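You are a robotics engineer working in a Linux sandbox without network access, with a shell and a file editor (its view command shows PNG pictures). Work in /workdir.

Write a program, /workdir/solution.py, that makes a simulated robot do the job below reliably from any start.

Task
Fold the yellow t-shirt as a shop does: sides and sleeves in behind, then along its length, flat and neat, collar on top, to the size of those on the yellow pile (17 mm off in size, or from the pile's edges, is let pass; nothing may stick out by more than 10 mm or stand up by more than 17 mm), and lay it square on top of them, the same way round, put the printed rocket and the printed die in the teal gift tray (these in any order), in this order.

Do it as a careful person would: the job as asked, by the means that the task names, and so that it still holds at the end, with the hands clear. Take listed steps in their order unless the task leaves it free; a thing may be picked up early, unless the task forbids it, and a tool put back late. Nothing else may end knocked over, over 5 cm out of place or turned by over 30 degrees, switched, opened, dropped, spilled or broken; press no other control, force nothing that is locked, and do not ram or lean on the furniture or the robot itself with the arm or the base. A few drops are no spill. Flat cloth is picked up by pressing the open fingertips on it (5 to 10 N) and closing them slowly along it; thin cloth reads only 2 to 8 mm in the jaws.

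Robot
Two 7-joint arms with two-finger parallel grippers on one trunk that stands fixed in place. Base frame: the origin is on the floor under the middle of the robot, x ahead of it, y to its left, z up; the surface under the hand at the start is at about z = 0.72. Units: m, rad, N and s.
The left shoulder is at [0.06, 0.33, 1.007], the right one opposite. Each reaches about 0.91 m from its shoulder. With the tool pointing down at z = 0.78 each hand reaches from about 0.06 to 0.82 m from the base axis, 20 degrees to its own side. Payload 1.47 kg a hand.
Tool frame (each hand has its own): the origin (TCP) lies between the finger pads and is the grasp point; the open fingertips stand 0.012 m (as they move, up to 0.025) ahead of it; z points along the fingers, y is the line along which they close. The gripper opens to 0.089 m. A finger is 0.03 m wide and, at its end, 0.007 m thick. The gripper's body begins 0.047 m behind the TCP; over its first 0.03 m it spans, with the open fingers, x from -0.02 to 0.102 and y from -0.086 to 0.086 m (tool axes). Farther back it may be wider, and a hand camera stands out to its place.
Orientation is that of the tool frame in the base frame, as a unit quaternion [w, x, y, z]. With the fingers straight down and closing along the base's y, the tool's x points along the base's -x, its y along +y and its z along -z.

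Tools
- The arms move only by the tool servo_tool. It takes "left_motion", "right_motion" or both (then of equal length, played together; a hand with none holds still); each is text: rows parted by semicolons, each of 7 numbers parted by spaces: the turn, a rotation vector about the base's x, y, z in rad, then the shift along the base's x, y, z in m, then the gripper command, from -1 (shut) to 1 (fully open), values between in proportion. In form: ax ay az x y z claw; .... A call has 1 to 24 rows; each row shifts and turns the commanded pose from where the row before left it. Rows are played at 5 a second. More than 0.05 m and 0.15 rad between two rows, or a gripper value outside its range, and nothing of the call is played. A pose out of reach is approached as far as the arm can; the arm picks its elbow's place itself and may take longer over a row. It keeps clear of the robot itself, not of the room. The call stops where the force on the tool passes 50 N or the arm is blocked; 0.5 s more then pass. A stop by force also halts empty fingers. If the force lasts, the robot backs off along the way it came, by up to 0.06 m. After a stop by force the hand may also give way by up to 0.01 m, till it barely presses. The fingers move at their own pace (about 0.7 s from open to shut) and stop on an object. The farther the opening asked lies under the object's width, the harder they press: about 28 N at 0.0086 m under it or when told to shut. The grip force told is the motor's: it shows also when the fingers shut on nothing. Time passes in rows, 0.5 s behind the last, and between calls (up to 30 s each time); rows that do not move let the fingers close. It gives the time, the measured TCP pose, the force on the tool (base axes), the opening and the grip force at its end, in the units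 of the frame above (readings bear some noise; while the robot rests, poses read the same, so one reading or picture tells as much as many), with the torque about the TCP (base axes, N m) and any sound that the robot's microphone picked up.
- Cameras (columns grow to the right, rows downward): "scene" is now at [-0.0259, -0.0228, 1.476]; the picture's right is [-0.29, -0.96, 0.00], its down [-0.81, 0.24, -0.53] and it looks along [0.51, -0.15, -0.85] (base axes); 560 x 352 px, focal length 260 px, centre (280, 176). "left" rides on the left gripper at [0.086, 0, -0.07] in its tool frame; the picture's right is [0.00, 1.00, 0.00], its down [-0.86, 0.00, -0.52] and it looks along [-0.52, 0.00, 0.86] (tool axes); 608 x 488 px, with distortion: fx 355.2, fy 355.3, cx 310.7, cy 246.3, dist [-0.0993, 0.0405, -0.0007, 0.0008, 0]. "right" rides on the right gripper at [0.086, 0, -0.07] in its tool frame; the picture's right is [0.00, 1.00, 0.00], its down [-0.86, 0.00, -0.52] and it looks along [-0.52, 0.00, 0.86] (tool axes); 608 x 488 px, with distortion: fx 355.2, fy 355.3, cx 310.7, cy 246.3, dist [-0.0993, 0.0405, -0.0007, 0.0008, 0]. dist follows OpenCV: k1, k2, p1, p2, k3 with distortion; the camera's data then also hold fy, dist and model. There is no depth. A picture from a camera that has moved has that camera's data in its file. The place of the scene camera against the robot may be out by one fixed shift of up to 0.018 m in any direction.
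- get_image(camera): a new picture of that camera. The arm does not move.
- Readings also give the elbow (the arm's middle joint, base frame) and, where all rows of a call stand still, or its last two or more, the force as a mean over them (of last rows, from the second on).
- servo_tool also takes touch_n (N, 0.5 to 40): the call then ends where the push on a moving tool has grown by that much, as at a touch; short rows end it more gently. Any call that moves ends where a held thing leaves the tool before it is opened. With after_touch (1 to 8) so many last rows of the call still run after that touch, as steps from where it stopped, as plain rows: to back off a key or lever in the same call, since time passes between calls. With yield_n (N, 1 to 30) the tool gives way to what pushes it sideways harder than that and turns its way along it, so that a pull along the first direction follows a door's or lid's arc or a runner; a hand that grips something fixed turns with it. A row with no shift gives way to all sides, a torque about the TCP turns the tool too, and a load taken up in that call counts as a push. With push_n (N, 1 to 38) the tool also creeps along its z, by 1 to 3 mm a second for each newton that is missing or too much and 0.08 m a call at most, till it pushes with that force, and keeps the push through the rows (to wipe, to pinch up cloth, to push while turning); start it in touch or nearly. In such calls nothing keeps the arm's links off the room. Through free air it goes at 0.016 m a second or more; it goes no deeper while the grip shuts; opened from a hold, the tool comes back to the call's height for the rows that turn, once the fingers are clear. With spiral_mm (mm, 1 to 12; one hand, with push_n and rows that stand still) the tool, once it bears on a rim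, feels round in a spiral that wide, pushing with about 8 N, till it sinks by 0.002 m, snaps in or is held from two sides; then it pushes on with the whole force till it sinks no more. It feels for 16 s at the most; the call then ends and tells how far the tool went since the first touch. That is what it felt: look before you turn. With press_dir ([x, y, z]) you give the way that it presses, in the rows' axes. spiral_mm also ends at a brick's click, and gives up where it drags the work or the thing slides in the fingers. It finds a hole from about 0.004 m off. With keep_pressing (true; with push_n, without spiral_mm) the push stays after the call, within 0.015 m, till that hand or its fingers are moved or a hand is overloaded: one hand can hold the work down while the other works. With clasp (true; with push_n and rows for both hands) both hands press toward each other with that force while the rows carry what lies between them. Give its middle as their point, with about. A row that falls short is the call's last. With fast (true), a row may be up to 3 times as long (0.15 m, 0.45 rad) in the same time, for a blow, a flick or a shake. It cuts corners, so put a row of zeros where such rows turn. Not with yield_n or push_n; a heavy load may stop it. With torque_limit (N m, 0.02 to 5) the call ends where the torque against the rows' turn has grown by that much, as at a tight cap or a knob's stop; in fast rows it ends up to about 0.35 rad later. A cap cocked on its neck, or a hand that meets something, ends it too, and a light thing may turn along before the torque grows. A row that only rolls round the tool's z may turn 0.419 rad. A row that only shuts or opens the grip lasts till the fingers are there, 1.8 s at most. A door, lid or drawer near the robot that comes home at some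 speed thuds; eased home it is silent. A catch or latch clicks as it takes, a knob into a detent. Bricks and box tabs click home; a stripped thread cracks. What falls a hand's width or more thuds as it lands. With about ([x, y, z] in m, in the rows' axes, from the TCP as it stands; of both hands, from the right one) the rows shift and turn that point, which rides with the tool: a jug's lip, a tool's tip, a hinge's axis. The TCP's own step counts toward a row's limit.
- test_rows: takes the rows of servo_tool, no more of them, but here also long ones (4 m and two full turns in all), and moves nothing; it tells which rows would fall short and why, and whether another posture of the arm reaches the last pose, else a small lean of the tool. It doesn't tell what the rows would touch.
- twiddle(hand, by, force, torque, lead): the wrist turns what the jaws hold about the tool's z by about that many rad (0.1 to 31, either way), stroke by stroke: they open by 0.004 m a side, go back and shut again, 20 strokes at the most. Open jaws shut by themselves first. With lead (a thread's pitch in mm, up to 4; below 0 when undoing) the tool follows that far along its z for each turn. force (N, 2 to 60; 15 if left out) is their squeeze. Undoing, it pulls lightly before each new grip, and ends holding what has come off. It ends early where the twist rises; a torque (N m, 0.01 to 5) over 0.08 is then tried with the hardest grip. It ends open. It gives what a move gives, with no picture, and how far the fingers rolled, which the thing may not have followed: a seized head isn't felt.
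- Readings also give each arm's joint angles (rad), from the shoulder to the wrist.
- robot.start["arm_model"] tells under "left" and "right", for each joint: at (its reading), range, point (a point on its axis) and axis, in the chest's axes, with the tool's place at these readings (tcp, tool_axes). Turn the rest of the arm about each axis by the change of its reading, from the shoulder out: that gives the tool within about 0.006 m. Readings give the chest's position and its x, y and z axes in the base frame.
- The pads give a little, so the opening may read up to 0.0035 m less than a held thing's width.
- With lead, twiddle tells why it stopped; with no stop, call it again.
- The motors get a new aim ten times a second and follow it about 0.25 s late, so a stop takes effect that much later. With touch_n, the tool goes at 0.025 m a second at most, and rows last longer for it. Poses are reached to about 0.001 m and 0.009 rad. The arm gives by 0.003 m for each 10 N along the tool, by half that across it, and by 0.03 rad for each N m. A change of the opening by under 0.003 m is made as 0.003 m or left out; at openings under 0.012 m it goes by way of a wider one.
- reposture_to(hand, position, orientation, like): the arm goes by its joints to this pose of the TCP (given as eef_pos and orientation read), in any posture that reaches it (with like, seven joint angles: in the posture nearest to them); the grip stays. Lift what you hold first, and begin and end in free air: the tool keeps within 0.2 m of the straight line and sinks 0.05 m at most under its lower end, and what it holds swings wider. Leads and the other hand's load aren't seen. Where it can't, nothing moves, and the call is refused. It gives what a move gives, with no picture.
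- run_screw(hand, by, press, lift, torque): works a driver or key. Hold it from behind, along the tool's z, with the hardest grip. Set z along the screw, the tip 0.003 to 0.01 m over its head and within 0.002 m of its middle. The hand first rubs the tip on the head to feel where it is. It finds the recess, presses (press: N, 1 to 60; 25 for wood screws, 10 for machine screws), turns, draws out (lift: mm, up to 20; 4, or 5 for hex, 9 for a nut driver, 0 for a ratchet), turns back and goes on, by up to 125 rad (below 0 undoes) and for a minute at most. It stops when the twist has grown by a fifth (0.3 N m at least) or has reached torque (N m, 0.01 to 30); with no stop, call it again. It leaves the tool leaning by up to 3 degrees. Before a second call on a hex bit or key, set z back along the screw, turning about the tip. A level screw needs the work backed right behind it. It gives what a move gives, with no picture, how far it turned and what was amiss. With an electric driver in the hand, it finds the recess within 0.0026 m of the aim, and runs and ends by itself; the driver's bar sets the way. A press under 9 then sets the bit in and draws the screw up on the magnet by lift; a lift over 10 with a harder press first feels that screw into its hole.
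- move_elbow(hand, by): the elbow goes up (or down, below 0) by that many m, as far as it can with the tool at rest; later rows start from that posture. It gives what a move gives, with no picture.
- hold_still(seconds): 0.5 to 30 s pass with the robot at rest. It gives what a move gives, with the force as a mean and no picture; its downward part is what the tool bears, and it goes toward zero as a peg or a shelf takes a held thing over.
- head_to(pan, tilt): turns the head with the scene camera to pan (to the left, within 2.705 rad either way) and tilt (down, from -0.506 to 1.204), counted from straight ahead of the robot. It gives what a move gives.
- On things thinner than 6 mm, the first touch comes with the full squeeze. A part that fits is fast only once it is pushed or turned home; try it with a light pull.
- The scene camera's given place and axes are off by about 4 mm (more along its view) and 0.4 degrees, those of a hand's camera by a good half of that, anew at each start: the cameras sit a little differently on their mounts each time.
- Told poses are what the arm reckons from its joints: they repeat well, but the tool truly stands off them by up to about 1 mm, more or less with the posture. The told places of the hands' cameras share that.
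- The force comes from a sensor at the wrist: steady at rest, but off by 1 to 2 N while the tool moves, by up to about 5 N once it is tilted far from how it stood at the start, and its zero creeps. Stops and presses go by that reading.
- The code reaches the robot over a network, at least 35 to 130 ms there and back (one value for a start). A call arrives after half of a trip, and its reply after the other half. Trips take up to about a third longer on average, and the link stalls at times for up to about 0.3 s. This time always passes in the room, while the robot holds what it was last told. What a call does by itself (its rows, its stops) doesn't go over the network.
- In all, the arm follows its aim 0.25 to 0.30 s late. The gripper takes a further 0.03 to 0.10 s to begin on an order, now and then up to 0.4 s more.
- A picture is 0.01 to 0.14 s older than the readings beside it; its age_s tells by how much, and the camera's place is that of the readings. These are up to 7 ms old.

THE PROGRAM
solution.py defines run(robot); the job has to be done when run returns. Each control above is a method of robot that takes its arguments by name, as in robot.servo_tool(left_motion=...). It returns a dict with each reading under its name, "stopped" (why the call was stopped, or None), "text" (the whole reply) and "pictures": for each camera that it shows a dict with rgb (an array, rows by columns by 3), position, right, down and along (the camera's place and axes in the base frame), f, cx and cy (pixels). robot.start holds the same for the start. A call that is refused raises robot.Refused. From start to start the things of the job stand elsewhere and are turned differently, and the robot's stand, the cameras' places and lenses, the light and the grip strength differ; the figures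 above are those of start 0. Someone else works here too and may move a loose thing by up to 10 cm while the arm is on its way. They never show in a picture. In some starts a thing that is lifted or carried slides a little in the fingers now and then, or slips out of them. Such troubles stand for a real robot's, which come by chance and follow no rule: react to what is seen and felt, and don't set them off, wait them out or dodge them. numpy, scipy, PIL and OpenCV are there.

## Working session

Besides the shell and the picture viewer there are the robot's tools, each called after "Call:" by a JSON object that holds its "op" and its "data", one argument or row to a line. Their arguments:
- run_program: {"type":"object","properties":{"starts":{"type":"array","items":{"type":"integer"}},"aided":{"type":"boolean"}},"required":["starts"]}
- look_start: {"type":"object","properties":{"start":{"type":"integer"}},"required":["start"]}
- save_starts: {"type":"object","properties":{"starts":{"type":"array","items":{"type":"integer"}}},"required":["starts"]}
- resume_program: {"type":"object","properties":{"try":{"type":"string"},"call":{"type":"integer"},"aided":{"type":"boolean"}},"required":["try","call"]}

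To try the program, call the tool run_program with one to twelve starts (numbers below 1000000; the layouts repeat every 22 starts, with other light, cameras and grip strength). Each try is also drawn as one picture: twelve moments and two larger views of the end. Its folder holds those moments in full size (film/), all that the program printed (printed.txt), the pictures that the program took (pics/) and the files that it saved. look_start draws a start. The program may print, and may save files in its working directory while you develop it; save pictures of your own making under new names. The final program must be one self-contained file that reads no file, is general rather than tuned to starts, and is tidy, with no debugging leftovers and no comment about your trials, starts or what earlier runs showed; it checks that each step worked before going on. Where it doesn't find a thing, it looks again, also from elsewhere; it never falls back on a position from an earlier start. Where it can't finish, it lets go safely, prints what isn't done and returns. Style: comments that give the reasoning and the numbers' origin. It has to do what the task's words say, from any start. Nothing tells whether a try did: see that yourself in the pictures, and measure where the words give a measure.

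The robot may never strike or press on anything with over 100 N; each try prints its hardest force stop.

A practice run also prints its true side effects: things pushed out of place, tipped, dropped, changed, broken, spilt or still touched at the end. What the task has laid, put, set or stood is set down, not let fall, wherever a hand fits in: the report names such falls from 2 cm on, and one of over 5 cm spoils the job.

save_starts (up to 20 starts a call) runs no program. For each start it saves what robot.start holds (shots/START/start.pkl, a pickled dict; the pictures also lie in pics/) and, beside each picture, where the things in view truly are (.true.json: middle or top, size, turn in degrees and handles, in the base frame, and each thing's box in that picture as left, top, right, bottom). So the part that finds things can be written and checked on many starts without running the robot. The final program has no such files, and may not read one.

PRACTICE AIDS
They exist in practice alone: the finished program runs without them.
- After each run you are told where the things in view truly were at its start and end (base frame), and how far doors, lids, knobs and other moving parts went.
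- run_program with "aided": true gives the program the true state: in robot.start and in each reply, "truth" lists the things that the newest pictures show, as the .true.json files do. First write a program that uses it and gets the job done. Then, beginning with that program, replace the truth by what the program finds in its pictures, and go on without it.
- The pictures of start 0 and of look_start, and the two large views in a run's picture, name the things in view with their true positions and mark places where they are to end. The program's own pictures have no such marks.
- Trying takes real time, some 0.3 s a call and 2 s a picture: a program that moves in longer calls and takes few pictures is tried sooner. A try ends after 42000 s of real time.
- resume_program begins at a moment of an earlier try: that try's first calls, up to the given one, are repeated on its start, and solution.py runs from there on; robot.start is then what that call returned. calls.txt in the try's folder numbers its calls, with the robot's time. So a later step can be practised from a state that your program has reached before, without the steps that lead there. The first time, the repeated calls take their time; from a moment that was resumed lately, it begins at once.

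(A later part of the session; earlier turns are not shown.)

```bash
cd /workdir && sed -n 1,420p src/c_steps.py
```

```text
# -------------------------------------------------------------------------------- the table

WIDTH = 0.177               # between the side folds; their curl adds 8 mm, and the pile is 0.189 by 0.229
PILE_TOP, PILE_LENGTH = 0.042, 0.229
LAYER = 0.0009              # what one layer of the shirt adds to the jaws' opening
ROOM = {'pile': 0.025, 'die': 0.035, 'tray': 0.035, 'rocket': 0.06}     # kept free round the cloth
P = dict(line_i=0.098, line_o=0.105, d2=0.022, t2=0.1, rel2=0.3, d3=0.028, slack2=0.010, shift2=0.006, d3n=0.045, t3=0.15, t3b=0.2, drag3=0.14, h3=0.17, rel3=0.3, short3=0.028, short3n=0.022,
         d4=0.036, t4=0.1, t4b=0.1, rel4=0.3, short4=0.04, sweep4=0.015, in3=0.018, in4=0.017, splay4=0.15, slips=(60, 68, 76, 84), H3=0.19)


class Layout:
    """Where everything lies, from four pictures by the hands' cameras."""

    def __init__(self, rig):
        for height, aside in ((0.52, 0.33), (0.56, 0.24), (0.48, 0.42)):
            shots = []
            for x, tilt in ((0.48, 0.2), (0.66, 0.5)):
                rig.travel({hand: camera_pose(hand, vec(x, aside * np.sign(SHOULDER[hand][1])), height, 0, tilt)
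                            for hand in HANDS})
                shots += [rig.picture(hand) for hand in HANDS]
            if self.take_from(shots) and self.pile.mean(0)[1] > 0:
                rig.set_mirror(-int(rig.mirror[1]))
                for shot in shots:
                    shot.update({name: shot[name] * (1, -1, 1) for name in ('position', 'right', 'down', 'along')})
            if self.take_from(shots):
                return
        raise Trouble('the spread shirt and the pile were not both found')

    def take_from(self, shots):
        outlines = sorted(yellow_map(shots, 0.004), key=area_of, reverse=True)
        # Spread out, the shirt covers four times what a folded one does.
        if len(outlines) < 2 or not 0.015 < area_of(outlines[1]) < 0.5 * area_of(outlines[0]):
            return False
        self.shirt = FlatShirt(outlines[0])
        near = outlines[1].mean(0)
        self.pile = max(yellow_map(shots, PILE_TOP / 2), key=lambda outline: depth_inside(outline, near))
        self.things = {name: best_sighting(shots, name) for name in THINGS}
        self.edge = near_edge(shots, self.shirt.outline[:, 0].min())
        return True

    def obstacles(self):
        return {name: outline for name, outline in {**self.things, 'pile': self.pile}.items() if outline is not None}


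def strain(hand, xy, height=0.0):
    """By how much the place lies outside what the hand reaches with its fingers straight down."""
    distance = wrist_distance(hand, pose(xy, height, 0))
    return max(0.0, distance - WRIST_FARTHEST, WRIST_NEAREST + 0.02 - distance)


def plan_place(shape, obstacles, edge, collar_inner):
    """Where to lay the turned shirt: the middle of its fold line, and that line's way outward.

    `shape` is its outline, along and across that line. It must keep clear of the other things,
    and lie so that the inner hand reaches the grips that follow.
    """
    cell, corner = 0.002, vec(-0.5, -0.3)
    free = cv2.fillPoly(np.ones((500, 500), np.uint8), [((shape - corner) / cell).astype(np.int32)], 0)
    clearance = cell * (cv2.distanceTransform(free, cv2.DIST_L2, 5) - cv2.distanceTransform(1 - free, cv2.DIST_L2, 5))
    inner_end = shape[:, 0].min()
    second_grip = shape[np.argmax(shape[:, 1])] if collar_inner else shape[np.argmax(shape @ (-1, 1))]

    def crowding(middle, along):
        total = 0.0
        for name, outline in obstacles.items():
            local = (outline[::3] - middle) @ np.stack([along, left_of(along)], 1)
            column, row = np.clip((local - corner) / cell, 0, 499).astype(int).T
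            total += max(0.0, ROOM[name] - clearance[row, column].min())
        return total

    def cost(place):
        middle, along = place

        def at(s, t):
            return middle + along * s + left_of(along) * t
        overhang = max(0.0, edge + 0.035 - at(inner_end, 0)[0], edge + 0.035 - at(-inner_end, 0)[0])
        return (20 * (crowding(middle, along) + overhang) + strain(INNER, at(*second_grip)) + strain(INNER, at(0, WIDTH - 0.02))
                + strain(OUTER, at(-inner_end, -0.04)) + strain(OUTER, at(0, 0.02))
                + 0.4 * abs(at(inner_end, WIDTH / 2)[1] - 0.04) + 0.06 * abs(along[0]) + 0.1 * abs(middle[0] - 0.35))

    best = min(((vec(x, y), unit(np.radians(angle))) for x in np.arange(0.33, 0.42, 0.015)
                for y in np.arange(-0.34, -0.1, 0.008) for angle in range(-100, -74, 5)), key=cost)
    return *best, crowding(*best)


# ------------------------------------------------------------------------------- pinching cloth

class Grip:
    """A pinch: one fingertip stays on the cloth at `anchor`, the other gathers `width` of cloth
    toward it, going the way `toward`. A tilt keeps the gathering finger down on the table."""

    def __init__(self, hand, anchor, toward, width, camera, tilt=(0, 0), layers=2, lean=(0, 0)):
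        self.anchor, self.toward, self.width, self.tilt, self.layers = anchor, toward, width, tilt, layers
        self.wider = lambda: Grip(hand, anchor, toward, width + 0.008, camera, tilt, layers, lean)
        q = self.closed_by(0)
        q[3:6] += yaw_for(hand, q[:2], camera), *lean
        # Leaning along the fingertips' edge keeps both of them on the cloth. It starts 3 mm clear.
        self.pose = within_reach(hand, q, left_of(toward))
        self.pose[2] += 0.003 + 0.015 * abs(self.pose[4:6] @ left_of(toward))

    def closed_by(self, part):
        """Resting on whichever finger meets something first; a finger's end is 7 mm thick."""
        tilt = self.tilt[0] + (self.tilt[1] - self.tilt[0]) * min(1.0, 1.4 * part)
        width = self.width * (1 - part)
        gap = width / np.cos(tilt)
        height = max(self.layers * LAYER - gap / 2 * np.sin(tilt), (gap / 2 + 0.007) * np.sin(tilt))
        return pose(self.anchor - self.toward * width / 2, height, 0, self.toward * tilt, gap)

    def closing(self, q):
        """The rows that shut the hand from q. The last two give the fingers time to come home."""
        return [shifted(q + self.closed_by(part) - self.closed_by(0), gap=self.closed_by(part)[6] * (part < 0.9))
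                for part in (0.18, 0.36, 0.54, 0.72, 0.9, 0.93, 0.96)]


def edge_grip(hand, edge, inward, depth, camera, **more):
    """A grip on an edge: the gathering finger starts on the table, 12 mm off it, and takes all layers."""
    return Grip(hand, edge + inward * depth, inward, depth + 0.012, camera, **more)


def come_beside(rig, grips):
    rig.travel({hand: shifted(grip.pose, (0, 0.1 * np.sign(SHOULDER[hand][1])), height=0.14)
                for hand, grip in grips.items()})


def hover(rig, grips):
    """Brings the hands over their grips; each comes in from its own side."""
    come_beside(rig, grips)
    rig.move({hand: [within_reach(hand, shifted(grip.pose, height=0.11)), shifted(grip.pose, up=0.05)]
              for hand, grip in grips.items()})
    rig.aim_at_measured(*grips)


def pinch(rig, grips, layers=1):
    """Presses with 7 N, closes slowly and lifts a little. A hand whose opening tells of fewer layers
    than asked lays them back and tries again, up to three times; the last time any cloth will do."""
    for least in (layers * LAYER, layers * LAYER, LAYER):
        rig.move({hand: grip.pose for hand, grip in grips.items()}, step=0.03)
        # The hands go no deeper while they shut, so the press has to be there first.
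        for _ in range(5):
            rig.move({hand: shifted(rig.aim[hand], up=-0.0005) for hand in grips}, rows=3, push_n=7)
            if all(rig.read(hand, 'contact_force')[2] > 4 for hand in grips):
                break
        rig.move({hand: grip.closing(rig.aim[hand]) for hand, grip in grips.items()}, push_n=7)
        rig.move({hand: shifted(rig.aim[hand], up=0.025) for hand in grips}, step=0.015)
        grips = {hand: grip.wider() for hand, grip in grips.items() if not rig.holds(hand, least)}
        if not grips:
            return
        rig.move({hand: shifted(rig.aim[hand], -0.008 * grip.toward, up=-0.012) for hand, grip in grips.items()}, step=0.015)
        let_go(rig, {hand: -grip.toward for hand, grip in grips.items()}, rise=False)
        rig.move({hand: shifted(grip.pose, up=0.05) for hand, grip in grips.items()}, rows=2)
    lay_back(rig)
    raise Missed('a pinch took no cloth')


def lay_back(rig):
    """Lets go of whatever cloth is held just over the table."""
    holding = [hand for hand in HANDS if rig.aim[hand][6] < LAYER]
    if holding:
        rig.move({hand: shifted(rig.aim[hand], height=0.015) for hand in holding}, step=0.02)
        rig.move({hand: shifted(rig.aim[hand], gap=0.025) for hand in holding}, rows=3)
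    rig.rise(*HANDS)


class Missed(Trouble):
    """The cloth wasn't taken and lies as it did: the step can be tried again."""


def let_go(rig, ways, stroke=0.035, rise=True):
    """Opens 25 mm and draws off low, so that the finger behind strokes the pinched edge down."""
    rig.move({hand: [shifted(rig.aim[hand], up=0.001 * i, gap=0.025 * i / 3) for i in (1, 2, 3)]
              + [within_reach(hand, shifted(rig.aim[hand], way * stroke, up=0.02, gap=0.025))]
              for hand, way in ways.items()}, step=0.022)
    if rise:
        rig.rise(*ways)


def carry(rig, paths, aside=None, **options):
    """Moves the hands with their cloth. Given `aside`, the inner hand gains reach by leaning that way only."""
    rig.move({hand: [within_reach(hand, q, aside if hand == INNER else None) for q in path]
              for hand, path in paths.items()}, **options)
    if not all(rig.holds(hand) for hand in paths):
        raise Trouble('the cloth slipped from the fingers')


class Pair:
    """Both hands as one: they keep their distance, and their yaw against the line between them."""

    def __init__(self, rig):
        inner, outer = rig.aim[INNER], rig.aim[OUTER]
        self.middle, self.half = (inner[:2] + outer[:2]) / 2, norm(outer[:2] - inner[:2]) / 2
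        self.angle = azimuth(outer[:2] - inner[:2])
        self.yaws = {INNER: inner[3], OUTER: outer[3]}

    def paths(self, *stations):
        """Each station: middle, height, angle of the line from the inner hand to the outer, lean, splay."""
        return {hand: [pose(middle + sign * self.half * unit(angle), height, self.yaws[hand] + wrap(angle - self.angle),
                            lean - sign * splay * unit(angle)) for middle, height, angle, lean, splay in stations]
                for hand, sign in ((INNER, -1), (OUTER, 1))}


NO_LEAN = vec(0, 0)
SPLAY = 0.1                 # hands only a folded shirt's width apart lean out, or the wrists would meet


# ---------------------------------------------------------------------------------- the folds

def take_fold_line(rig, shirt, points):
    """Pinches the spread shirt at both points. If the far one is out of reach, or the arms would
    meet there, the inner hand first draws the shirt nearer by its own."""
    def grip(hand, point):
        return Grip(hand, point - 0.02 * shirt.inward, -shirt.inward, 0.04, azimuth(shirt.axis))

    def seen_at(hand, point, guess):
        patch = shirt.outline[np.linalg.norm(shirt.outline - point, axis=1) < 0.11]
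        rig.travel({hand: camera_pose(hand, point + guess - vec(0.02, 0), 0.34, 0, 0.5)})
        outline = yellow_outline(rig.picture(hand), shirt.centre + guess, 0.004)
        shift, misfit = shift_onto(patch, outline, guess)
        if misfit > 0.012:
            raise Trouble('the shirt does not lie flat where it is to be pinched')
        return point + shift

    near = {INNER: grip(INNER, points[INNER])}
    rig.travel({OUTER: shifted(rig.parked(OUTER), (0, -0.1))})
    hover(rig, near)
    pinch(rig, near)
    draw = vec(0, 0)
    while strain(OUTER, points[OUTER] + draw) > 0.01 and (points[INNER] + draw)[0] > 0.30:
        draw -= 0.005 * shirt.axis
    # The wrist leans to its own side, out from under the other forearm.
    lean = vec(0, -np.clip((-0.04 - points[INNER][1]) * 4, 0, 0.6))
    carry(rig, {INNER: [shifted(rig.aim[INNER], draw, height=0.02, lean=lean)]}, step=0.025)
    far = {OUTER: grip(OUTER, seen_at(OUTER, points[OUTER], draw))}
    hover(rig, far)
    pinch(rig, far)


def turn_over(rig, layout):
    """Lays the shirt on its face with the first side folded onto its back; gives its middle and
    its way outward."""
    shirt = layout.shirt
    lines = {INNER: shirt.middle + P['line_i'], OUTER: shirt.middle + P['line_o']}
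    line = (lines[INNER] + lines[OUTER]) / 2
    near, far = span(shirt.outline, shirt.axis, line)
    points = {INNER: shirt.axis * (near + 0.02) + shirt.inward * lines[INNER],
              OUTER: shirt.axis * (far - 0.02) + shirt.inward * lines[OUTER]}
    across = line - shirt.outline @ shirt.inward
    hang = across.max()
    # On the folded side the hands need 0.07 to draw off.
    shape = np.stack([shirt.outline @ shirt.axis - (near + far) / 2, np.where(across > 0, across, -0.07)], 1)
    middle, along, crowding = plan_place(shape, layout.obstacles(), layout.edge, not shirt.collar_far)
    say('PLAN', middle, np.degrees(azimuth(along)), 'crowding', crowding, 'hang', hang)
    away, angle = left_of(along), azimuth(along)

    take_fold_line(rig, shirt, points)
    pair = Pair(rig)
    end = middle - 0.018 * away      # the fold comes to lie that far behind the fingertips
    top = end + away * (hang + 0.036)
    carry(rig, pair.paths((pair.middle, 0.05, pair.angle, NO_LEAN, 0),
                          (pair.middle + 0.25 * (top - pair.middle) + (0, -0.03), hang, -0.6, vec(0.25, -0.1), 0),
                          (top, hang - 0.014, angle, 0.7 * away, 0)))
    # Coming down at 45 degrees lays the cloth out behind the hands, neither dragged nor heaped.
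    carry(rig, pair.paths((end + 0.03 * away, 0.03, angle, NO_LEAN, 0), (end + 0.015 * away, 0.02, angle, NO_LEAN, 0),
                          (end, 0.013, angle, NO_LEAN, 0)))
    let_go(rig, {hand: -away for hand in HANDS})
    return middle, along


def fit_side(outline, along, first, last, side):
    """The near (0) or far (1) side of the cloth between two places along it: a point and its way."""
    away = left_of(along)
    s = np.linspace(first, last, 12)
    t = [span(outline, away, -at)[side] for at in s]
    slope, start = np.polyfit(s, t, 1)
    return along * s.mean() + away * (start + slope * s.mean()), unit(azimuth(along) + np.arctan(slope))


def arc(q, end, height, rise, lean):
    """Half a turn of a flap: from q up by `rise` and over to `end`."""
    path = []
    for angle in np.linspace(0, PI, 9)[1:]:
        part = (1 - np.cos(angle)) / 2
        path.append(shifted(q, (end - q[:2]) * part, up=(height - q[2]) * part + rise * abs(np.sin(angle)) ** 0.8,
                            lean=q[4:6] + (lean - q[4:6]) * part))
    return path


def fold_second_side(rig, middle, along, collar_inner):
    """Turns the far side and its sleeve over the back, by the hem's corner and the sleeve's tip."""
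    centre = middle + left_of(along) * 0.16
    outline = yellow_outline(rig.look(centre + vec(-0.01, 0), 0.5, heading=azimuth(left_of(along))), centre, 0.007)
    s = outline @ along
    fold, along = fit_side(outline, along, s.min() + 0.06, s.max() - 0.06, 0)
    away = left_of(along)
    to_hem = along if collar_inner else -along
    hem = span(outline, to_hem, (fold + away * 0.21) @ left_of(to_hem), 0.01)[1]
    corner = to_hem * (hem - 0.017) + away * span(outline, away, to_hem * (hem - 0.017) @ left_of(away))[1]
    tip = outline[np.argmax(outline @ away)] + 0.006 * to_hem
    say('OP2', 'fold', fold, np.degrees(azimuth(along)), 'corner', corner, (corner - fold) @ away, 'tip', tip, (tip - fold) @ away)
    if not (0.22 < (corner - fold) @ away < 0.28 and 0.30 < (tip - fold) @ away < 0.38):
        raise Trouble('the turned shirt does not lie flat')
    hem_hand, sleeve_hand = (OUTER, INNER) if collar_inner else (INNER, OUTER)
    # The cameras face each other: that way the last joints stay in the middle of their range.
    camera = {INNER: azimuth(along), OUTER: azimuth(-along)}
    grips = {hem_hand: edge_grip(hem_hand, corner, -away, P['d2'], camera[hem_hand], tilt=(P['t2'], P['t2'])),
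             sleeve_hand: edge_grip(sleeve_hand, tip - 0.002 * away, -away, P['d2'] + 0.002, camera[sleeve_hand], tilt=(P['t2'], P['t2']))}
    hover(rig, grips)
    pinch(rig, grips)
    paths = {}
    for hand, slack, aside in ((hem_hand, 0.006, 0.0), (sleeve_hand, P['slack2'], P['shift2'])):
        q = rig.aim[hand]
        flap = (q[:2] - fold) @ away - WIDTH - 0.003
        paths[hand] = arc(q, q[:2] - away * (2 * flap - slack) - to_hem * aside, 0.016 if hand == hem_hand else 0.022,
                          0.55 * flap - 0.012, away * P['rel2'])
    carry(rig, paths)
    let_go(rig, {hand: -away for hand in HANDS})
    return fold + away * WIDTH / 2, along


def fold_in_length(rig, middle, along, collar_inner):
    """Turns the inner end over onto the outer one; gives the middle of the result and its way outward."""
    outline = yellow_outline(rig.look(middle + vec(0.01, 0), 0.42, heading=azimuth(left_of(along))), middle, 0.008)
    s = outline @ along
    (near, near_way), (far, far_way) = (fit_side(outline, along, s.min() + 0.05, s.max() - 0.05, side) for side in (0, 1))
    middle, along = (near + far) / 2, unit(azimuth(near_way + far_way))
    away = left_of(along)
    width = (far - near) @ away
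    say('OP3', 'middle', middle, np.degrees(azimuth(along)), 'width', width, 'taper', np.degrees(azimuth(far_way) - azimuth(near_way)), 'len', np.ptp(s))
    sides = span(outline, away, -(s.min() + 0.045))
    lanes = {INNER: sides[1] - P['in3'], OUTER: sides[0] + P['in3']}
    edges = {hand: along * span(outline, along, lane)[0] + away * lane for hand, lane in lanes.items()}
    camera = {INNER: azimuth(away), OUTER: azimuth(-away)}
    # At the shoulders the turned-in flaps end 15 mm short of the edge, so the pinch goes deeper there.
    depth, short = (P['d3n'], P['short3n']) if collar_inner else (P['d3'], P['short3'])
    grips = {hand: edge_grip(hand, edges[hand], along, depth, camera[hand], tilt=(P['t3'], P['t3b']), layers=4,
                             lean=away * SPLAY * (-1 if hand == INNER else 1)) for hand in HANDS}
    hover(rig, grips)
    pinch(rig, grips, 4.5 if collar_inner else 3)
    pair = Pair(rig)
    start, angle = pair.middle, pair.angle

    def station(ahead, height, lean=0.0, splay=SPLAY, base=start):
        return base + along * ahead, height, angle, along * lean, splay

    # Drawing the shirt inward first brings its outer end within the inner hand's reach.
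    carry(rig, pair.paths(station(-0.01, 0.07), station(-0.06, 0.135), station(-P['drag3'], P['h3'], 0, 0.15)), step=0.035)
    goal = start + along * (0.17 if collar_inner else 0.196)
    H = P['H3']
    carry(rig, pair.paths(station(-0.26, H + 0.01, base=goal), station(-0.19, H - 0.012, base=goal),
                          station(-0.11, H - 0.09, base=goal)), step=0.04)
    outline = yellow_outline(rig.picture(INNER), goal - along * 0.04, 0.008)
    other = yellow_outline(rig.picture(OUTER), goal - along * 0.04, 0.008)
    ends = [span(o, along, start @ away + t)[1] for o, t in ((outline, 0.072), (other, -0.072))]
    sides = (span(other, away, -(np.mean(ends) - 0.04))[0], span(outline, away, -(np.mean(ends) - 0.04))[1])
    say('OP3 outer end', ends, 'nominal', goal @ along, 'sides', sides, 'hands', start @ away)
    goal = along * (np.mean(ends) - short) + away * np.mean(sides)
    carry(rig, pair.paths(station(-0.03, 0.05, -P['rel3'] / 2, base=goal), station(0, 0.026, -P['rel3'], base=goal)), step=0.03)
    let_go(rig, {hand: along for hand in HANDS}, depth + 0.007)
    return goal - along * 0.1, along


# ----------------------------------------------------------------------------------- the pile

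def see_pile(rig, near, collar=None, height=PILE_TOP - 0.008):
    """The pile from straight above, where its sides add nothing to its outline."""
    for _ in range(3):
        shot = rig.look(near, 0.38, heading=azimuth(near - SHOULDER[OUTER]), tilt=0.45)
        outline = yellow_outline(shot, near, height)
        middle = box_of(outline, unit(0))[0]
        if norm(middle - near) < 0.03:
            break
        near = middle
    # The neck leaves the collar's end bare, so the print lies toward the fold.
    mark = print_of(shot, outline, height)
    pile = Pile(*box_of(outline, middle - mark if collar is None else collar), mark)
    say('PILE', pile.middle, np.degrees(azimuth(pile.collar)), pile.length, pile.width, 'print', (mark - pile.middle) @ pile.collar, (mark - pile.middle) @ left_of(pile.collar))
    return pile


def see_package(rig, middle, way):
    """The folded shirt on the table: its outline, and its box, whose axis lies nearest to `way`."""
    outline = yellow_outline(rig.look(middle + vec(0.01, 0), 0.36, heading=azimuth(middle - SHOULDER[OUTER]), tilt=0.4), middle, 0.009)
    box = box_of(outline, way)
    say('PACKAGE', box[0], np.degrees(azimuth(box[1])), box[2:], 'fill', area_of(outline) / box[2] / box[3])
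    return outline, box


def gap_to_box(points, middle, axis, length, width):
    """How far the nearest of the points is outside the rectangle; below 0 inside."""
    gaps = abs((points - middle) @ np.stack([axis, left_of(axis)], 1)) - (length / 2, width / 2)
    return float((np.linalg.norm(np.maximum(gaps, 0), axis=1) + np.minimum(gaps.max(1), 0)).min())


def misfit(hand, q):
    """By how much the pose is too far for the arm, and by how much too near."""
    distance = wrist_distance(hand, q)
    return max(0.0, distance - WRIST_FARTHEST), max(0.0, WRIST_NEAREST + 0.015 - distance)


def laying(pile, length):
    """The hands' way over the pile. The fold hangs down behind the pile's edge, which sweeps it back as
    the hands go on: set straight down, it would tuck under. The last 2 cm draw the shirt straight."""
    angle = azimuth(left_of(pile.collar) * -np.sign(pile.collar[0]))
    hang = length - P['d4'] - 0.004
    edge, end = -PILE_LENGTH / 2, length / 2 - P['short4']
    return [(pile.middle + pile.collar * ahead, PILE_TOP + height, angle, -pile.collar * lean, P['splay4'])
            for ahead, height, lean in ((edge - 0.02, hang + 0.03, 0.15), (edge - 0.02, hang - P['sweep4'], 0.15),
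                                        (edge + 0.035, hang - P['sweep4'] - 0.01, 0.15), (edge + 0.09, hang - 0.075, 0.15),
                                        (end - 0.04, 0.05, 0.2), (end, 0.02, P['rel4']))]


def stations_for(pile, length, edge):
    """Places for the pile where both hands can lay the shirt on it, each with its cost, the best first."""
    facing = np.sign(pile.collar[0])
    found = []
    for angle in np.radians(np.arange(-10, 26, 7)):
        for x in np.arange(max(0.41, edge + 0.135), 0.55, 0.02):
            for y in np.arange(-0.48, -0.27, 0.015):
                place = Pile(vec(x, y), unit(angle) * facing)
                cost = 0.04 * abs(wrap(azimuth(place.collar) - azimuth(pile.collar))) + 0.03 * norm(place.middle - pile.middle)
```

```bash
cd /workdir && sed -n 420,830p src/c_steps.py
```

```text
                cost = 0.04 * abs(wrap(azimuth(place.collar) - azimuth(pile.collar))) + 0.03 * norm(place.middle - pile.middle)
                way = laying(place, length)
                for (middle, height, line, lean, splay), weight in ((way[0], 0.4), (way[-1], 1.0)):
                    for hand, sign in ((INNER, -1), (OUTER, 1)):
                        q = pose(middle + sign * 0.075 * unit(line), height, 0, lean - sign * splay * unit(line))
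                        cost += weight * sum(misfit(hand, q))
                found.append((cost, place))
    return sorted(found, key=lambda pair: pair[0])


def towing(hitch, heading, goal, slip, pull):
    """Places and headings of the fold's middle that turn the folded shirt like a trailer.

    A 0.18 by 0.22 plate that is pulled sideways at one end turns about a point 0.17 from that end
    (its centre of percussion). The pull is `slip` off its heading; a straight one smooths it at the end.
    """
    step = (heading - goal) / 8
    path = []
    for _ in range(8):
        hitch = hitch + unit(heading - step / 2 - slip) * 0.17 * step / np.sin(slip)
        heading -= step
        path.append((hitch, heading))
    return path + [(hitch + unit(goal) * pull, goal)]


def plan_swing(box, pile, obstacles, edge):
    """How to tow the folded shirt so that its open end faces the robot, and where the pile then goes."""
    middle, to_fold, length, width = box
    stations = stations_for(pile, length, edge)
    behind = length / 2 - 0.02
    plans = []
    for slip in np.radians(P['slips']):
        for goal in np.radians((0, 12, 24)):
            for pull in np.arange(0.03, 0.17, 0.02):
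                path = towing(middle + to_fold * behind, azimuth(to_fold), goal, slip, pull)
                boxes = [(hitch - unit(heading) * behind, unit(heading), length, width) for hitch, heading in path]
                crowding = sum(max(0.0, ROOM[name] - 0.015 - min(gap_to_box(outline[::3], *box) for box in boxes))
                               for name, outline in obstacles.items())
                end, ahead = boxes[-1][:2]
                cost = 20 * crowding + 0.02 * (slip + goal + pull) + strain(OUTER, path[-1][0])
                for hand, side in ((INNER, 1), (OUTER, -1)):
                    corner = end - ahead * (length / 2 - 0.035) + left_of(ahead) * 0.075 * side
                    cost += 2 * sum(misfit(hand, pose(corner, 0.01, 0, ahead * P['t4'])))
                # The fingers need 0.03 more before the open end.
                taken = rectangle(end - ahead * 0.015, ahead, length + 0.03, width)
                for extra, station in stations:
                    if gap_to_box(taken, station.middle, station.collar, pile.length, pile.width) > 0.035:
                        plans.append((cost + extra, path, station, (np.degrees(slip), np.degrees(goal), pull, crowding, cost, extra)))
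                        break
    if not plans:
        raise Trouble('there is no room for the pile beside the folded shirt')
    best = min(plans, key=lambda plan: plan[0])
    say('SWING', np.array(best[3]), 'hitch', best[1][-1][0], 'STATION', best[2].middle, np.degrees(azimuth(best[2].collar)))
    return best[1:3]


def swing_round(rig, outline, box, path):
    """Tows the folded shirt by the middle of its fold; gives where it then lies, and the way of its fold."""
    middle, to_fold, length, _ = box
    lane = middle @ left_of(to_fold)
    edge = to_fold * span(outline, to_fold, lane)[1] + left_of(to_fold) * lane
    grip = {OUTER: edge_grip(OUTER, edge, -to_fold, 0.03, azimuth(to_fold) - PI / 2, tilt=(0.25, 0.25), layers=4)}
    hover(rig, grip)
    pinch(rig, grip, 3.5)
    q = rig.aim[OUTER]
    carry(rig, {OUTER: [pose(hitch, 0.016, q[3] + heading - azimuth(to_fold), -0.15 * unit(heading))
                        for hitch, heading in path]}, step=0.02)
    hitch, heading = path[-1]
    let_go(rig, {OUTER: unit(heading)})
    return hitch - unit(heading) * (length / 2 - 0.02), unit(heading)


CLEAR = 0.014               # between the pile and the fingers as they come down


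class Push:
    """Pushing the pile at its foot with both open fingers, on one of its four sides (0: behind the
    fold, counted to the left). It goes `distance` and turns by `turn` on the way."""

    def __init__(self, pile, side, distance, turn):
        self.pile, self.side, self.distance, self.turn = pile, side, distance, turn
        self.heading = azimuth(pile.collar) + side * PI / 2
        self.half = (pile.width if side % 2 else pile.length) / 2 + 0.005       # the outline is of its rounded top
        self.inward = unit(self.heading)[1] > 0.5
        # The camera is on the side away from the shoulder, which rises when the hand leans for reach.
        # Pushing inward, it only may stand out behind if the hand leans far over the pile anyway.
        self.camera_behind = False
        start = self.pose(0, CLEAR)
        self.camera_behind = bool(start[4:6] @ unit(self.heading) < -0.2 if self.inward else
                                  unit(self.heading + turn / 2) @ (start[:2] - SHOULDER[OUTER]) < 0)

    def pile_at(self, part):
        return Pile(self.pile.middle + unit(self.heading + self.turn * part / 2) * self.distance * part,
                    unit(azimuth(self.pile.collar) + self.turn * part), self.pile.length, self.pile.width)

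    def pose(self, part, back=0.0):
        way, midway = unit(self.heading + self.turn * part), self.heading + self.turn / 2
        xy = self.pile_at(part).middle - way * (self.half + 0.014 + back)      # half a finger's width behind
        # Leading with their tips, the fingers push the lowest shirt, which is 21 mm thick, and the hand
        # stays over the shirt on top. From outside they lean less, as furniture stands by the table.
        q = pose(xy, 0.004 - (TIP_NARROW - TIP_WIDE), 0, way * (0.08 if self.inward else 0.15), OPEN)
        if self.inward and self.camera_behind:
            q[4:6] = way * min(0.08, 4 * self.distance * part - 0.45)
        q = within_reach(OUTER, q, way)
        lean = q[4:6] @ way
        q[3] = yaw_for(OUTER, xy, midway + PI * self.camera_behind) + self.turn * (part - 0.5)
        return shifted(q, way * (lean * (TIP_NARROW - TIP_WIDE) + min(0.0, lean) * (0.03 if back > 0 else 0.012)),
                       up=0.015 * abs(np.sin(lean)) + (TIP_NARROW - TIP_WIDE) * (1 - np.cos(lean)))

    def cost(self, obstacles):
        total = 0.02 + 0.05 * self.distance + 0.2 * max(0.0, abs(self.turn) - 0.05 - 4 * self.distance)
        for q in (self.pose(0, CLEAR), self.pose(1)):
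            # Fingers that trail their tips push the upper shirt first.
            total += 20 * max(0.0, misfit(OUTER, q)[0] - 0.008) + 0.3 * max(0.0, 0.05 - q[4:6] @ unit(self.heading)) + 0.1 * max(0.0, norm(q[4:6]) - 0.15)
            total += 20 * max(0.0, 0.008 - gap_to_box(obstacles, q[:2], unit(self.heading), 0.03, 0.11))
        gap = min(gap_to_box(obstacles, pile.middle, pile.collar, pile.length, pile.width)
                  for pile in map(self.pile_at, (0.25, 0.5, 0.75, 1)))
        return total + 20 * max(0.0, 0.02 - gap)


def plan_pushes(pile, goal, obstacles, bounds):
    """Up to three pushes, sideways, lengthwise and sideways, that take the pile to the goal."""
    turn = wrap(azimuth(goal.collar) - azimuth(pile.collar))
    plans = []
    for fixed, value in [(2, 0.0)] + [(0, first) for first in np.arange(-15, 16) * 0.02]:
        lengths = vec(1, 1, 1)
        for _ in range(6):      # each push takes the share of the turn that its length is of the whole way
            shares = (abs(lengths) + 1e-6) / (abs(lengths) + 1e-6).sum()
            angles = azimuth(pile.collar) + turn * (np.cumsum(shares) - shares / 2) + (PI / 2, 0, PI / 2)
            lengths = np.linalg.solve([np.cos(angles), np.sin(angles), np.eye(3)[fixed]], [*(goal.middle - pile.middle), value])
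        pushes, at, cost = [], pile, 0.0
        for length, share, side in zip(lengths, shares, (1, 0, 1)):
            push = Push(at, side + 2 * (length < 0), abs(length), turn * share)
            at = push.pile_at(1)
            if push.distance > max(0.003, min(0.012, 0.1 * abs(lengths).max())):
                pushes.append(push)
                cost += push.cost(obstacles) + 20 * np.maximum(bounds - at.middle, 0).sum()
        plans.append((cost, pushes))
    cost, pushes = min(plans, key=lambda plan: plan[0])
    say('PUSHES', round(cost, 3), [(int(p.side), round(float(p.distance), 3), round(np.degrees(p.turn))) for p in pushes])
    return cost, pushes


def slide_pile(rig, pile, goal, obstacles, bounds, tolerance, height):
    """Pushes the pile to the goal, looking after each push; gives where it then stands."""
    slack = np.zeros(4)     # for each side, by how much the last push there fell short
    for _ in range(8):
        if norm(goal.middle - pile.middle) < tolerance and abs(wrap(azimuth(goal.collar) - azimuth(pile.collar))) < 9 * tolerance:
            break
        cost, pushes = plan_pushes(pile, goal, obstacles, bounds)
        if not pushes or (cost > 0.12 and norm(goal.middle - pile.middle) < tolerance + 0.008):
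            break
        push = pushes[0]
        for back in (CLEAR, 2 * CLEAR, 3 * CLEAR):
            start = push.pose(0, back)
            rig.travel({OUTER: start})
            rig.move({OUTER: shifted(start, up=0.06)})
            if not rig.move({OUTER: start}, step=0.03, touch_n=6):
                break
        else:
            raise Trouble('the hand finds no room behind the pile')
        rig.move({OUTER: [push.pose(0, 0.006)] + [push.pose(i / 4, -slack[push.side]) for i in range(5)]
                  + [push.pose(1, 0.015)]}, step=0.02)
        rig.rise(OUTER, to=0.15)
        expected = push.pile_at(1)
        seen = see_pile(rig, expected.middle, expected.collar, height)
        slack[push.side] += np.clip((expected.middle - seen.middle) @ unit(push.heading + push.turn), -0.012, 0.012)
        say('   off', seen.middle - expected.middle, np.degrees(wrap(azimuth(seen.collar) - azimuth(expected.collar))))
        pile = seen
    return pile


def take_open_end(rig, outline, box):
    """Lifts the folded shirt a little by the corners of its open end, where the pinches lock every layer."""
    ahead = box[1]
    left = left_of(ahead)
    sides = span(outline, left, -((outline @ ahead).min() + 0.05))
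    lanes = {INNER: sides[1] - P['in4'], OUTER: sides[0] + P['in4']}
    edges = {hand: ahead * span(outline, ahead, lane)[0] + left * lane for hand, lane in lanes.items()}
    # A fingertip that isn't flat on the table rides over the lowest layers. Side by side the hands can't
    # both stand upright, so they pinch in turn, and the first leans out of the second's way.
    # Both cameras face outward: facing inward, the inner one would end under its forearm.
    grips = {hand: edge_grip(hand, edges[hand], ahead, P['d4'], azimuth(-left), tilt=(P['t4'], P['t4b']), layers=7) for hand in HANDS}
    come_beside(rig, grips)
    for hand, grip in grips.items():
        hover(rig, {hand: grip})
        pinch(rig, {hand: grip}, 5.5)
        if hand == INNER:
            rig.move({INNER: shifted(rig.aim[INNER], up=-0.005, lean=ahead * P['t4'] - left * 0.38)})
    pair = Pair(rig)
    pair.half += 0.002
    carry(rig, pair.paths((pair.middle + ahead * 0.025, 0.08, pair.angle, ahead * 0.2, P['splay4'])), step=0.03)
    behind = [yellow_share(rig.picture(hand), edges[hand] + ahead * 0.012, ahead, 0.016, 0.02) for hand in HANDS]
    say('BEHIND', behind, [rig.read(hand, 'opening') for hand in HANDS])
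    if max(behind) > 0.5:
        carry(rig, pair.paths((pair.middle - ahead * 0.012, 0.02, pair.angle, -ahead * 0.3, P['splay4'])), step=0.02)
        let_go(rig, {hand: -ahead for hand in HANDS})
        raise Missed('a layer of the folded shirt stayed on the table')
    return pair


def lay_on_pile(rig, box, pile):
    """Lays the folded shirt on the pile, fold first. Going toward the pile's collar brings its collar on top."""
    outline, box = see_package(rig, *box[:2])
    _, ahead, length, _ = box
    pair = take_open_end(rig, outline, box)
    way = laying(pile, length)
    top, clear, angle, _, splay = way[0]
    lifted = pair.middle + ahead * 0.11
    carry(rig, pair.paths((lifted, clear - 0.04, pair.angle, NO_LEAN, splay),
                          (lifted + 0.2 * (top - lifted), clear, pair.angle, NO_LEAN, splay), way[0]), step=0.03, aside=unit(angle))
    rig.picture(OUTER)
    carry(rig, pair.paths(*way[1:3]), step=0.025, aside=unit(angle))
    rig.picture(OUTER)
    carry(rig, pair.paths(*way[3:]), step=0.025, aside=unit(angle))
    let_go(rig, {hand: pile.collar for hand in HANDS})


def stereo(rig, middle):
    a = azimuth(middle - SHOULDER[OUTER])
    for d in (0.045, -0.045):
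        rig.travel({OUTER: camera_pose(OUTER, middle + left_of(unit(a)) * d, 0.33, a, 0.45)})
        rig.picture(OUTER)


def press_test(rig, pile):
    def over(xy):
        return within_reach(OUTER, pose(xy, PILE_TOP + 0.04, yaw_for(OUTER, xy, azimuth(pile.collar * np.sign(pile.collar[0]))), gap=OPEN), pile.collar)

    for t in (-0.022, 0.022):
        q = over(pile.middle - pile.collar * 0.085 + left_of(pile.collar) * t)
        if t < 0:
            rig.travel({OUTER: q})
        rig.move({OUTER: q})
        rig.move({OUTER: shifted(q, up=-0.05)}, step=0.01, touch_n=8)
        rig.move({OUTER: q})
    rig.rise(OUTER, to=0.2)
    rig.picture(OUTER)
    if START % 2:
        q = over(pile.middle - pile.collar * 0.04)
        rig.move({OUTER: q})
        rig.move({OUTER: shifted(q, up=-0.05)}, step=0.01, touch_n=1.5)
        rig.move({OUTER: shifted(rig.aim[OUTER], pile.collar * 0.012)}, step=0.005)
        rig.rise(OUTER, to=0.2)
        rig.picture(OUTER)


# ------------------------------------------------------------------------- the rocket and the die

TRAY_FLOOR = 0.004


def find(rig, name, near):
    """The thing's outline from close and straight above. Where it isn't, looks wider, then all over."""
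    def look(xy, height):
        shot = rig.look(xy, height, INNER, azimuth(xy - SHOULDER[INNER]), 0.45)
        return best_sighting([shot], name)

    places = [] if near is None else [(near, 0.25), (near, 0.45)]
    places += [(vec(x, y), 0.45) for y in (0.12, 0.38, -0.1) for x in (0.42, 0.66)]
    for xy, height in places:
        outline = look(xy, height)
        for _ in range(3):
            if outline is None:
                break
            if height < 0.3 and norm(outline.mean(0) - xy) < 0.03:
                return outline
            xy, height = outline.mean(0), 0.25
            outline = look(xy, height)
    raise Trouble(f'the {name} was not found')


def thickest_part(outline):
    """The middle of the greatest circle inside the outline: the rocket's body, without its fins."""
    corner = outline.min(0) - 0.002
    mask = cv2.fillPoly(np.zeros((300, 300), np.uint8), [((outline - corner) / 0.0005).astype(np.int32)], 1)
    depth = cv2.distanceTransform(mask, cv2.DIST_L2, 5)
    rows, columns = np.nonzero(depth > 0.85 * depth.max())
    return corner + 0.0005 * vec(columns.mean(), rows.mean())


def plan_grip(name, outline, others):
    """The open hand's pose round the thing, with as much room for the fingers as there is."""
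    middle, axis, length, width = box_of(outline, unit(0))
    if name == 'die':
        height, headings = 0.008, azimuth(axis) + np.arange(4) * PI / 2
    elif max(length, width) > 0.052:        # the rocket lies on its side
        middle, height = thickest_part(outline), 0.005
        headings = azimuth(axis if length > width else left_of(axis)) + vec(0, PI)
    else:                                   # it stands: the fingertips stay above its fins
        middle, height, headings = thickest_part(outline), 0.022, np.arange(12) * PI / 6

    def cost(heading):
        gaps = abs((others - middle) @ np.stack([unit(heading), left_of(unit(heading))], 1)) - (0.015, 0.045)
        return (max(0.0, 0.015 - gaps.max(1).min())
                + 0.002 * abs(wrap(heading - azimuth(middle - SHOULDER[INNER]))))

    heading = min(headings, key=cost)
    q = within_reach(INNER, pose(middle, height, yaw_for(INNER, middle, heading), gap=0.06), unit(heading))
    return shifted(q, up=0.015 * norm(q[4:6]))


def put_in_tray(rig, name, outline, tray, others):
    """Carries the thing low over the table and sets it down in the tray's freer half."""
    def held():
        return rig.read(INNER, 'opening') > 0.012

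    grip = plan_grip(name, outline, np.concatenate([tray, *others]))
    over = shifted(grip, height=0.085)
    rig.travel({INNER: over})
    rig.move({INNER: over})
    # Someone may have moved it while the hand was on its way.
    if not any(norm(seen.mean(0) - outline.mean(0)) < 0.012 for seen in sightings(rig.picture(INNER), name)):
        raise Missed(f'the {name} was moved')
    if rig.move({INNER: grip}, step=0.02, touch_n=5):
        raise Missed(f'the fingers met something on their way down to the {name}')
    rig.move({INNER: shifted(grip, gap=0.036)})
    rig.move({INNER: shifted(grip, gap=0)}, rows=4)
    width = rig.read(INNER, 'opening')

    middle, axis, length, breadth = box_of(tray, unit(0))
    axis = axis if length > breadth else left_of(axis)
    inside = [other.mean(0) for other in others if depth_inside(tray, other.mean(0)) > 0]
    # The first thing goes to the half away from the second one, which then needn't pass over it.
    shunned = (inside or [other.mean(0) for other in others] or [grip[:2]])[0]
    spot = middle - axis * 0.032 * np.sign((shunned - middle) @ axis)
    # The jaws open across the tray, where there is room for them.
    heading = azimuth(axis * np.sign(axis @ (spot - SHOULDER[INNER])))
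    turn = yaw_for(INNER, spot, heading) - grip[3]
    lean = unit(azimuth(grip[4:6]) + turn) * norm(grip[4:6])
    down = within_reach(INNER, shifted(grip, spot - grip[:2], up=TRAY_FLOOR, turn=turn, lean=lean, gap=0), unit(heading))
    lift = 0.045 if name == 'rocket' or inside else 0.075       # over the rim, or over the rocket
    for path in (shifted(grip, up=lift, gap=0), shifted(down, up=lift - TRAY_FLOOR), shifted(down, up=0.02)):
        if not held():
            rig.move({INNER: shifted(rig.aim[INNER], up=0.03, gap=0.05)})
            raise Missed(f'the {name} is not in the fingers')
        rig.move({INNER: path}, step=0.03)
    rig.move({INNER: shifted(down, up=-0.006)}, step=0.005, touch_n=2.5)
    rig.move({INNER: shifted(rig.aim[INNER], up=0.001, gap=width + 0.018)}, rows=4)
    rig.move({INNER: shifted(rig.aim[INNER], height=0.09)}, step=0.025)


def fill_tray(rig, layout):
    places = {name: None if outline is None else outline.mean(0) for name, outline in layout.things.items()}
    outlines = {}
    for _ in range(8):
        for name in ('die', 'rocket', 'tray'):
            outlines[name] = find(rig, name, places[name])
            places[name] = outlines[name].mean(0)
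        say('THINGS', places)
        todo = [name for name in ('rocket', 'die') if depth_inside(outlines['tray'], places[name]) < 0.012]
        if not todo:
            return
        name = todo[0]
        try:
            put_in_tray(rig, name, outlines[name], outlines['tray'], [outlines['die' if name == 'rocket' else 'rocket']])
            places[name] = rig.aim[INNER][:2]
        except Missed as missed:
            say('MISSED', missed)
    raise Trouble('the rocket and the die are not both in the tray')


def attempt(step, *arguments, tries=3):
    for left in range(tries - 1, -1, -1):
        try:
            return step(*arguments)
        except Missed:
            if not left:
                raise


def shirt_onto_pile(rig):
    layout = Layout(rig)
    say('LAYOUT', 'mirror', rig.mirror[1], 'centre', layout.shirt.centre, np.degrees(azimuth(layout.shirt.axis)), layout.shirt.lopsided, layout.shirt.collar_far,
        {name: outline.mean(0) for name, outline in layout.obstacles().items()})
    collar_inner = not layout.shirt.collar_far
    place = turn_over(rig, layout)
    place = attempt(fold_second_side, rig, *place, collar_inner)
    place = attempt(fold_in_length, rig, *place, collar_inner)
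    return onto_pile(rig, layout, *place)


def onto_pile(rig, layout, middle, along):
    outline, box = see_package(rig, middle, -along)
    home = see_pile(rig, layout.pile.mean(0))
    path, station = plan_swing(box, home, layout.obstacles(), layout.edge)
    outline, box = see_package(rig, *attempt(swing_round, rig, outline, box, path))
    things = [outline for name, outline in layout.obstacles().items() if name != 'pile']
    bounds = vec(layout.edge + 0.07, min(home.middle[1], -0.6) - 0.01)
    pile = slide_pile(rig, home, station, np.concatenate([outline, *things]), bounds, 0.015, PILE_TOP - 0.008)
    # Pushing may have shifted the shirts on each other; the print tells where the top one is.
    top = Pile(pile.mark + pile.collar * norm(home.middle - home.mark), pile.collar)
    say('TOP', top.middle, top.middle - pile.middle)
    attempt(lay_on_pile, rig, box, top)
    pile = see_pile(rig, pile.middle, pile.collar, PILE_TOP + 0.012)
    stereo(rig, pile.middle)
    press_test(rig, top)
    pile = see_pile(rig, pile.middle, pile.collar, PILE_TOP + 0.012)
    slide_pile(rig, pile, home, np.concatenate([vec(0, 1)[None], *things]), bounds, 0.005, PILE_TOP + 0.012)
    return layout


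def run(robot):
    rig = Rig(robot)
    try:
        layout = shirt_onto_pile(rig)
        fill_tray(rig, layout)
    except Trouble as trouble:
        print('Not done:', trouble)
        _tb.print_exc(file=_log)
```

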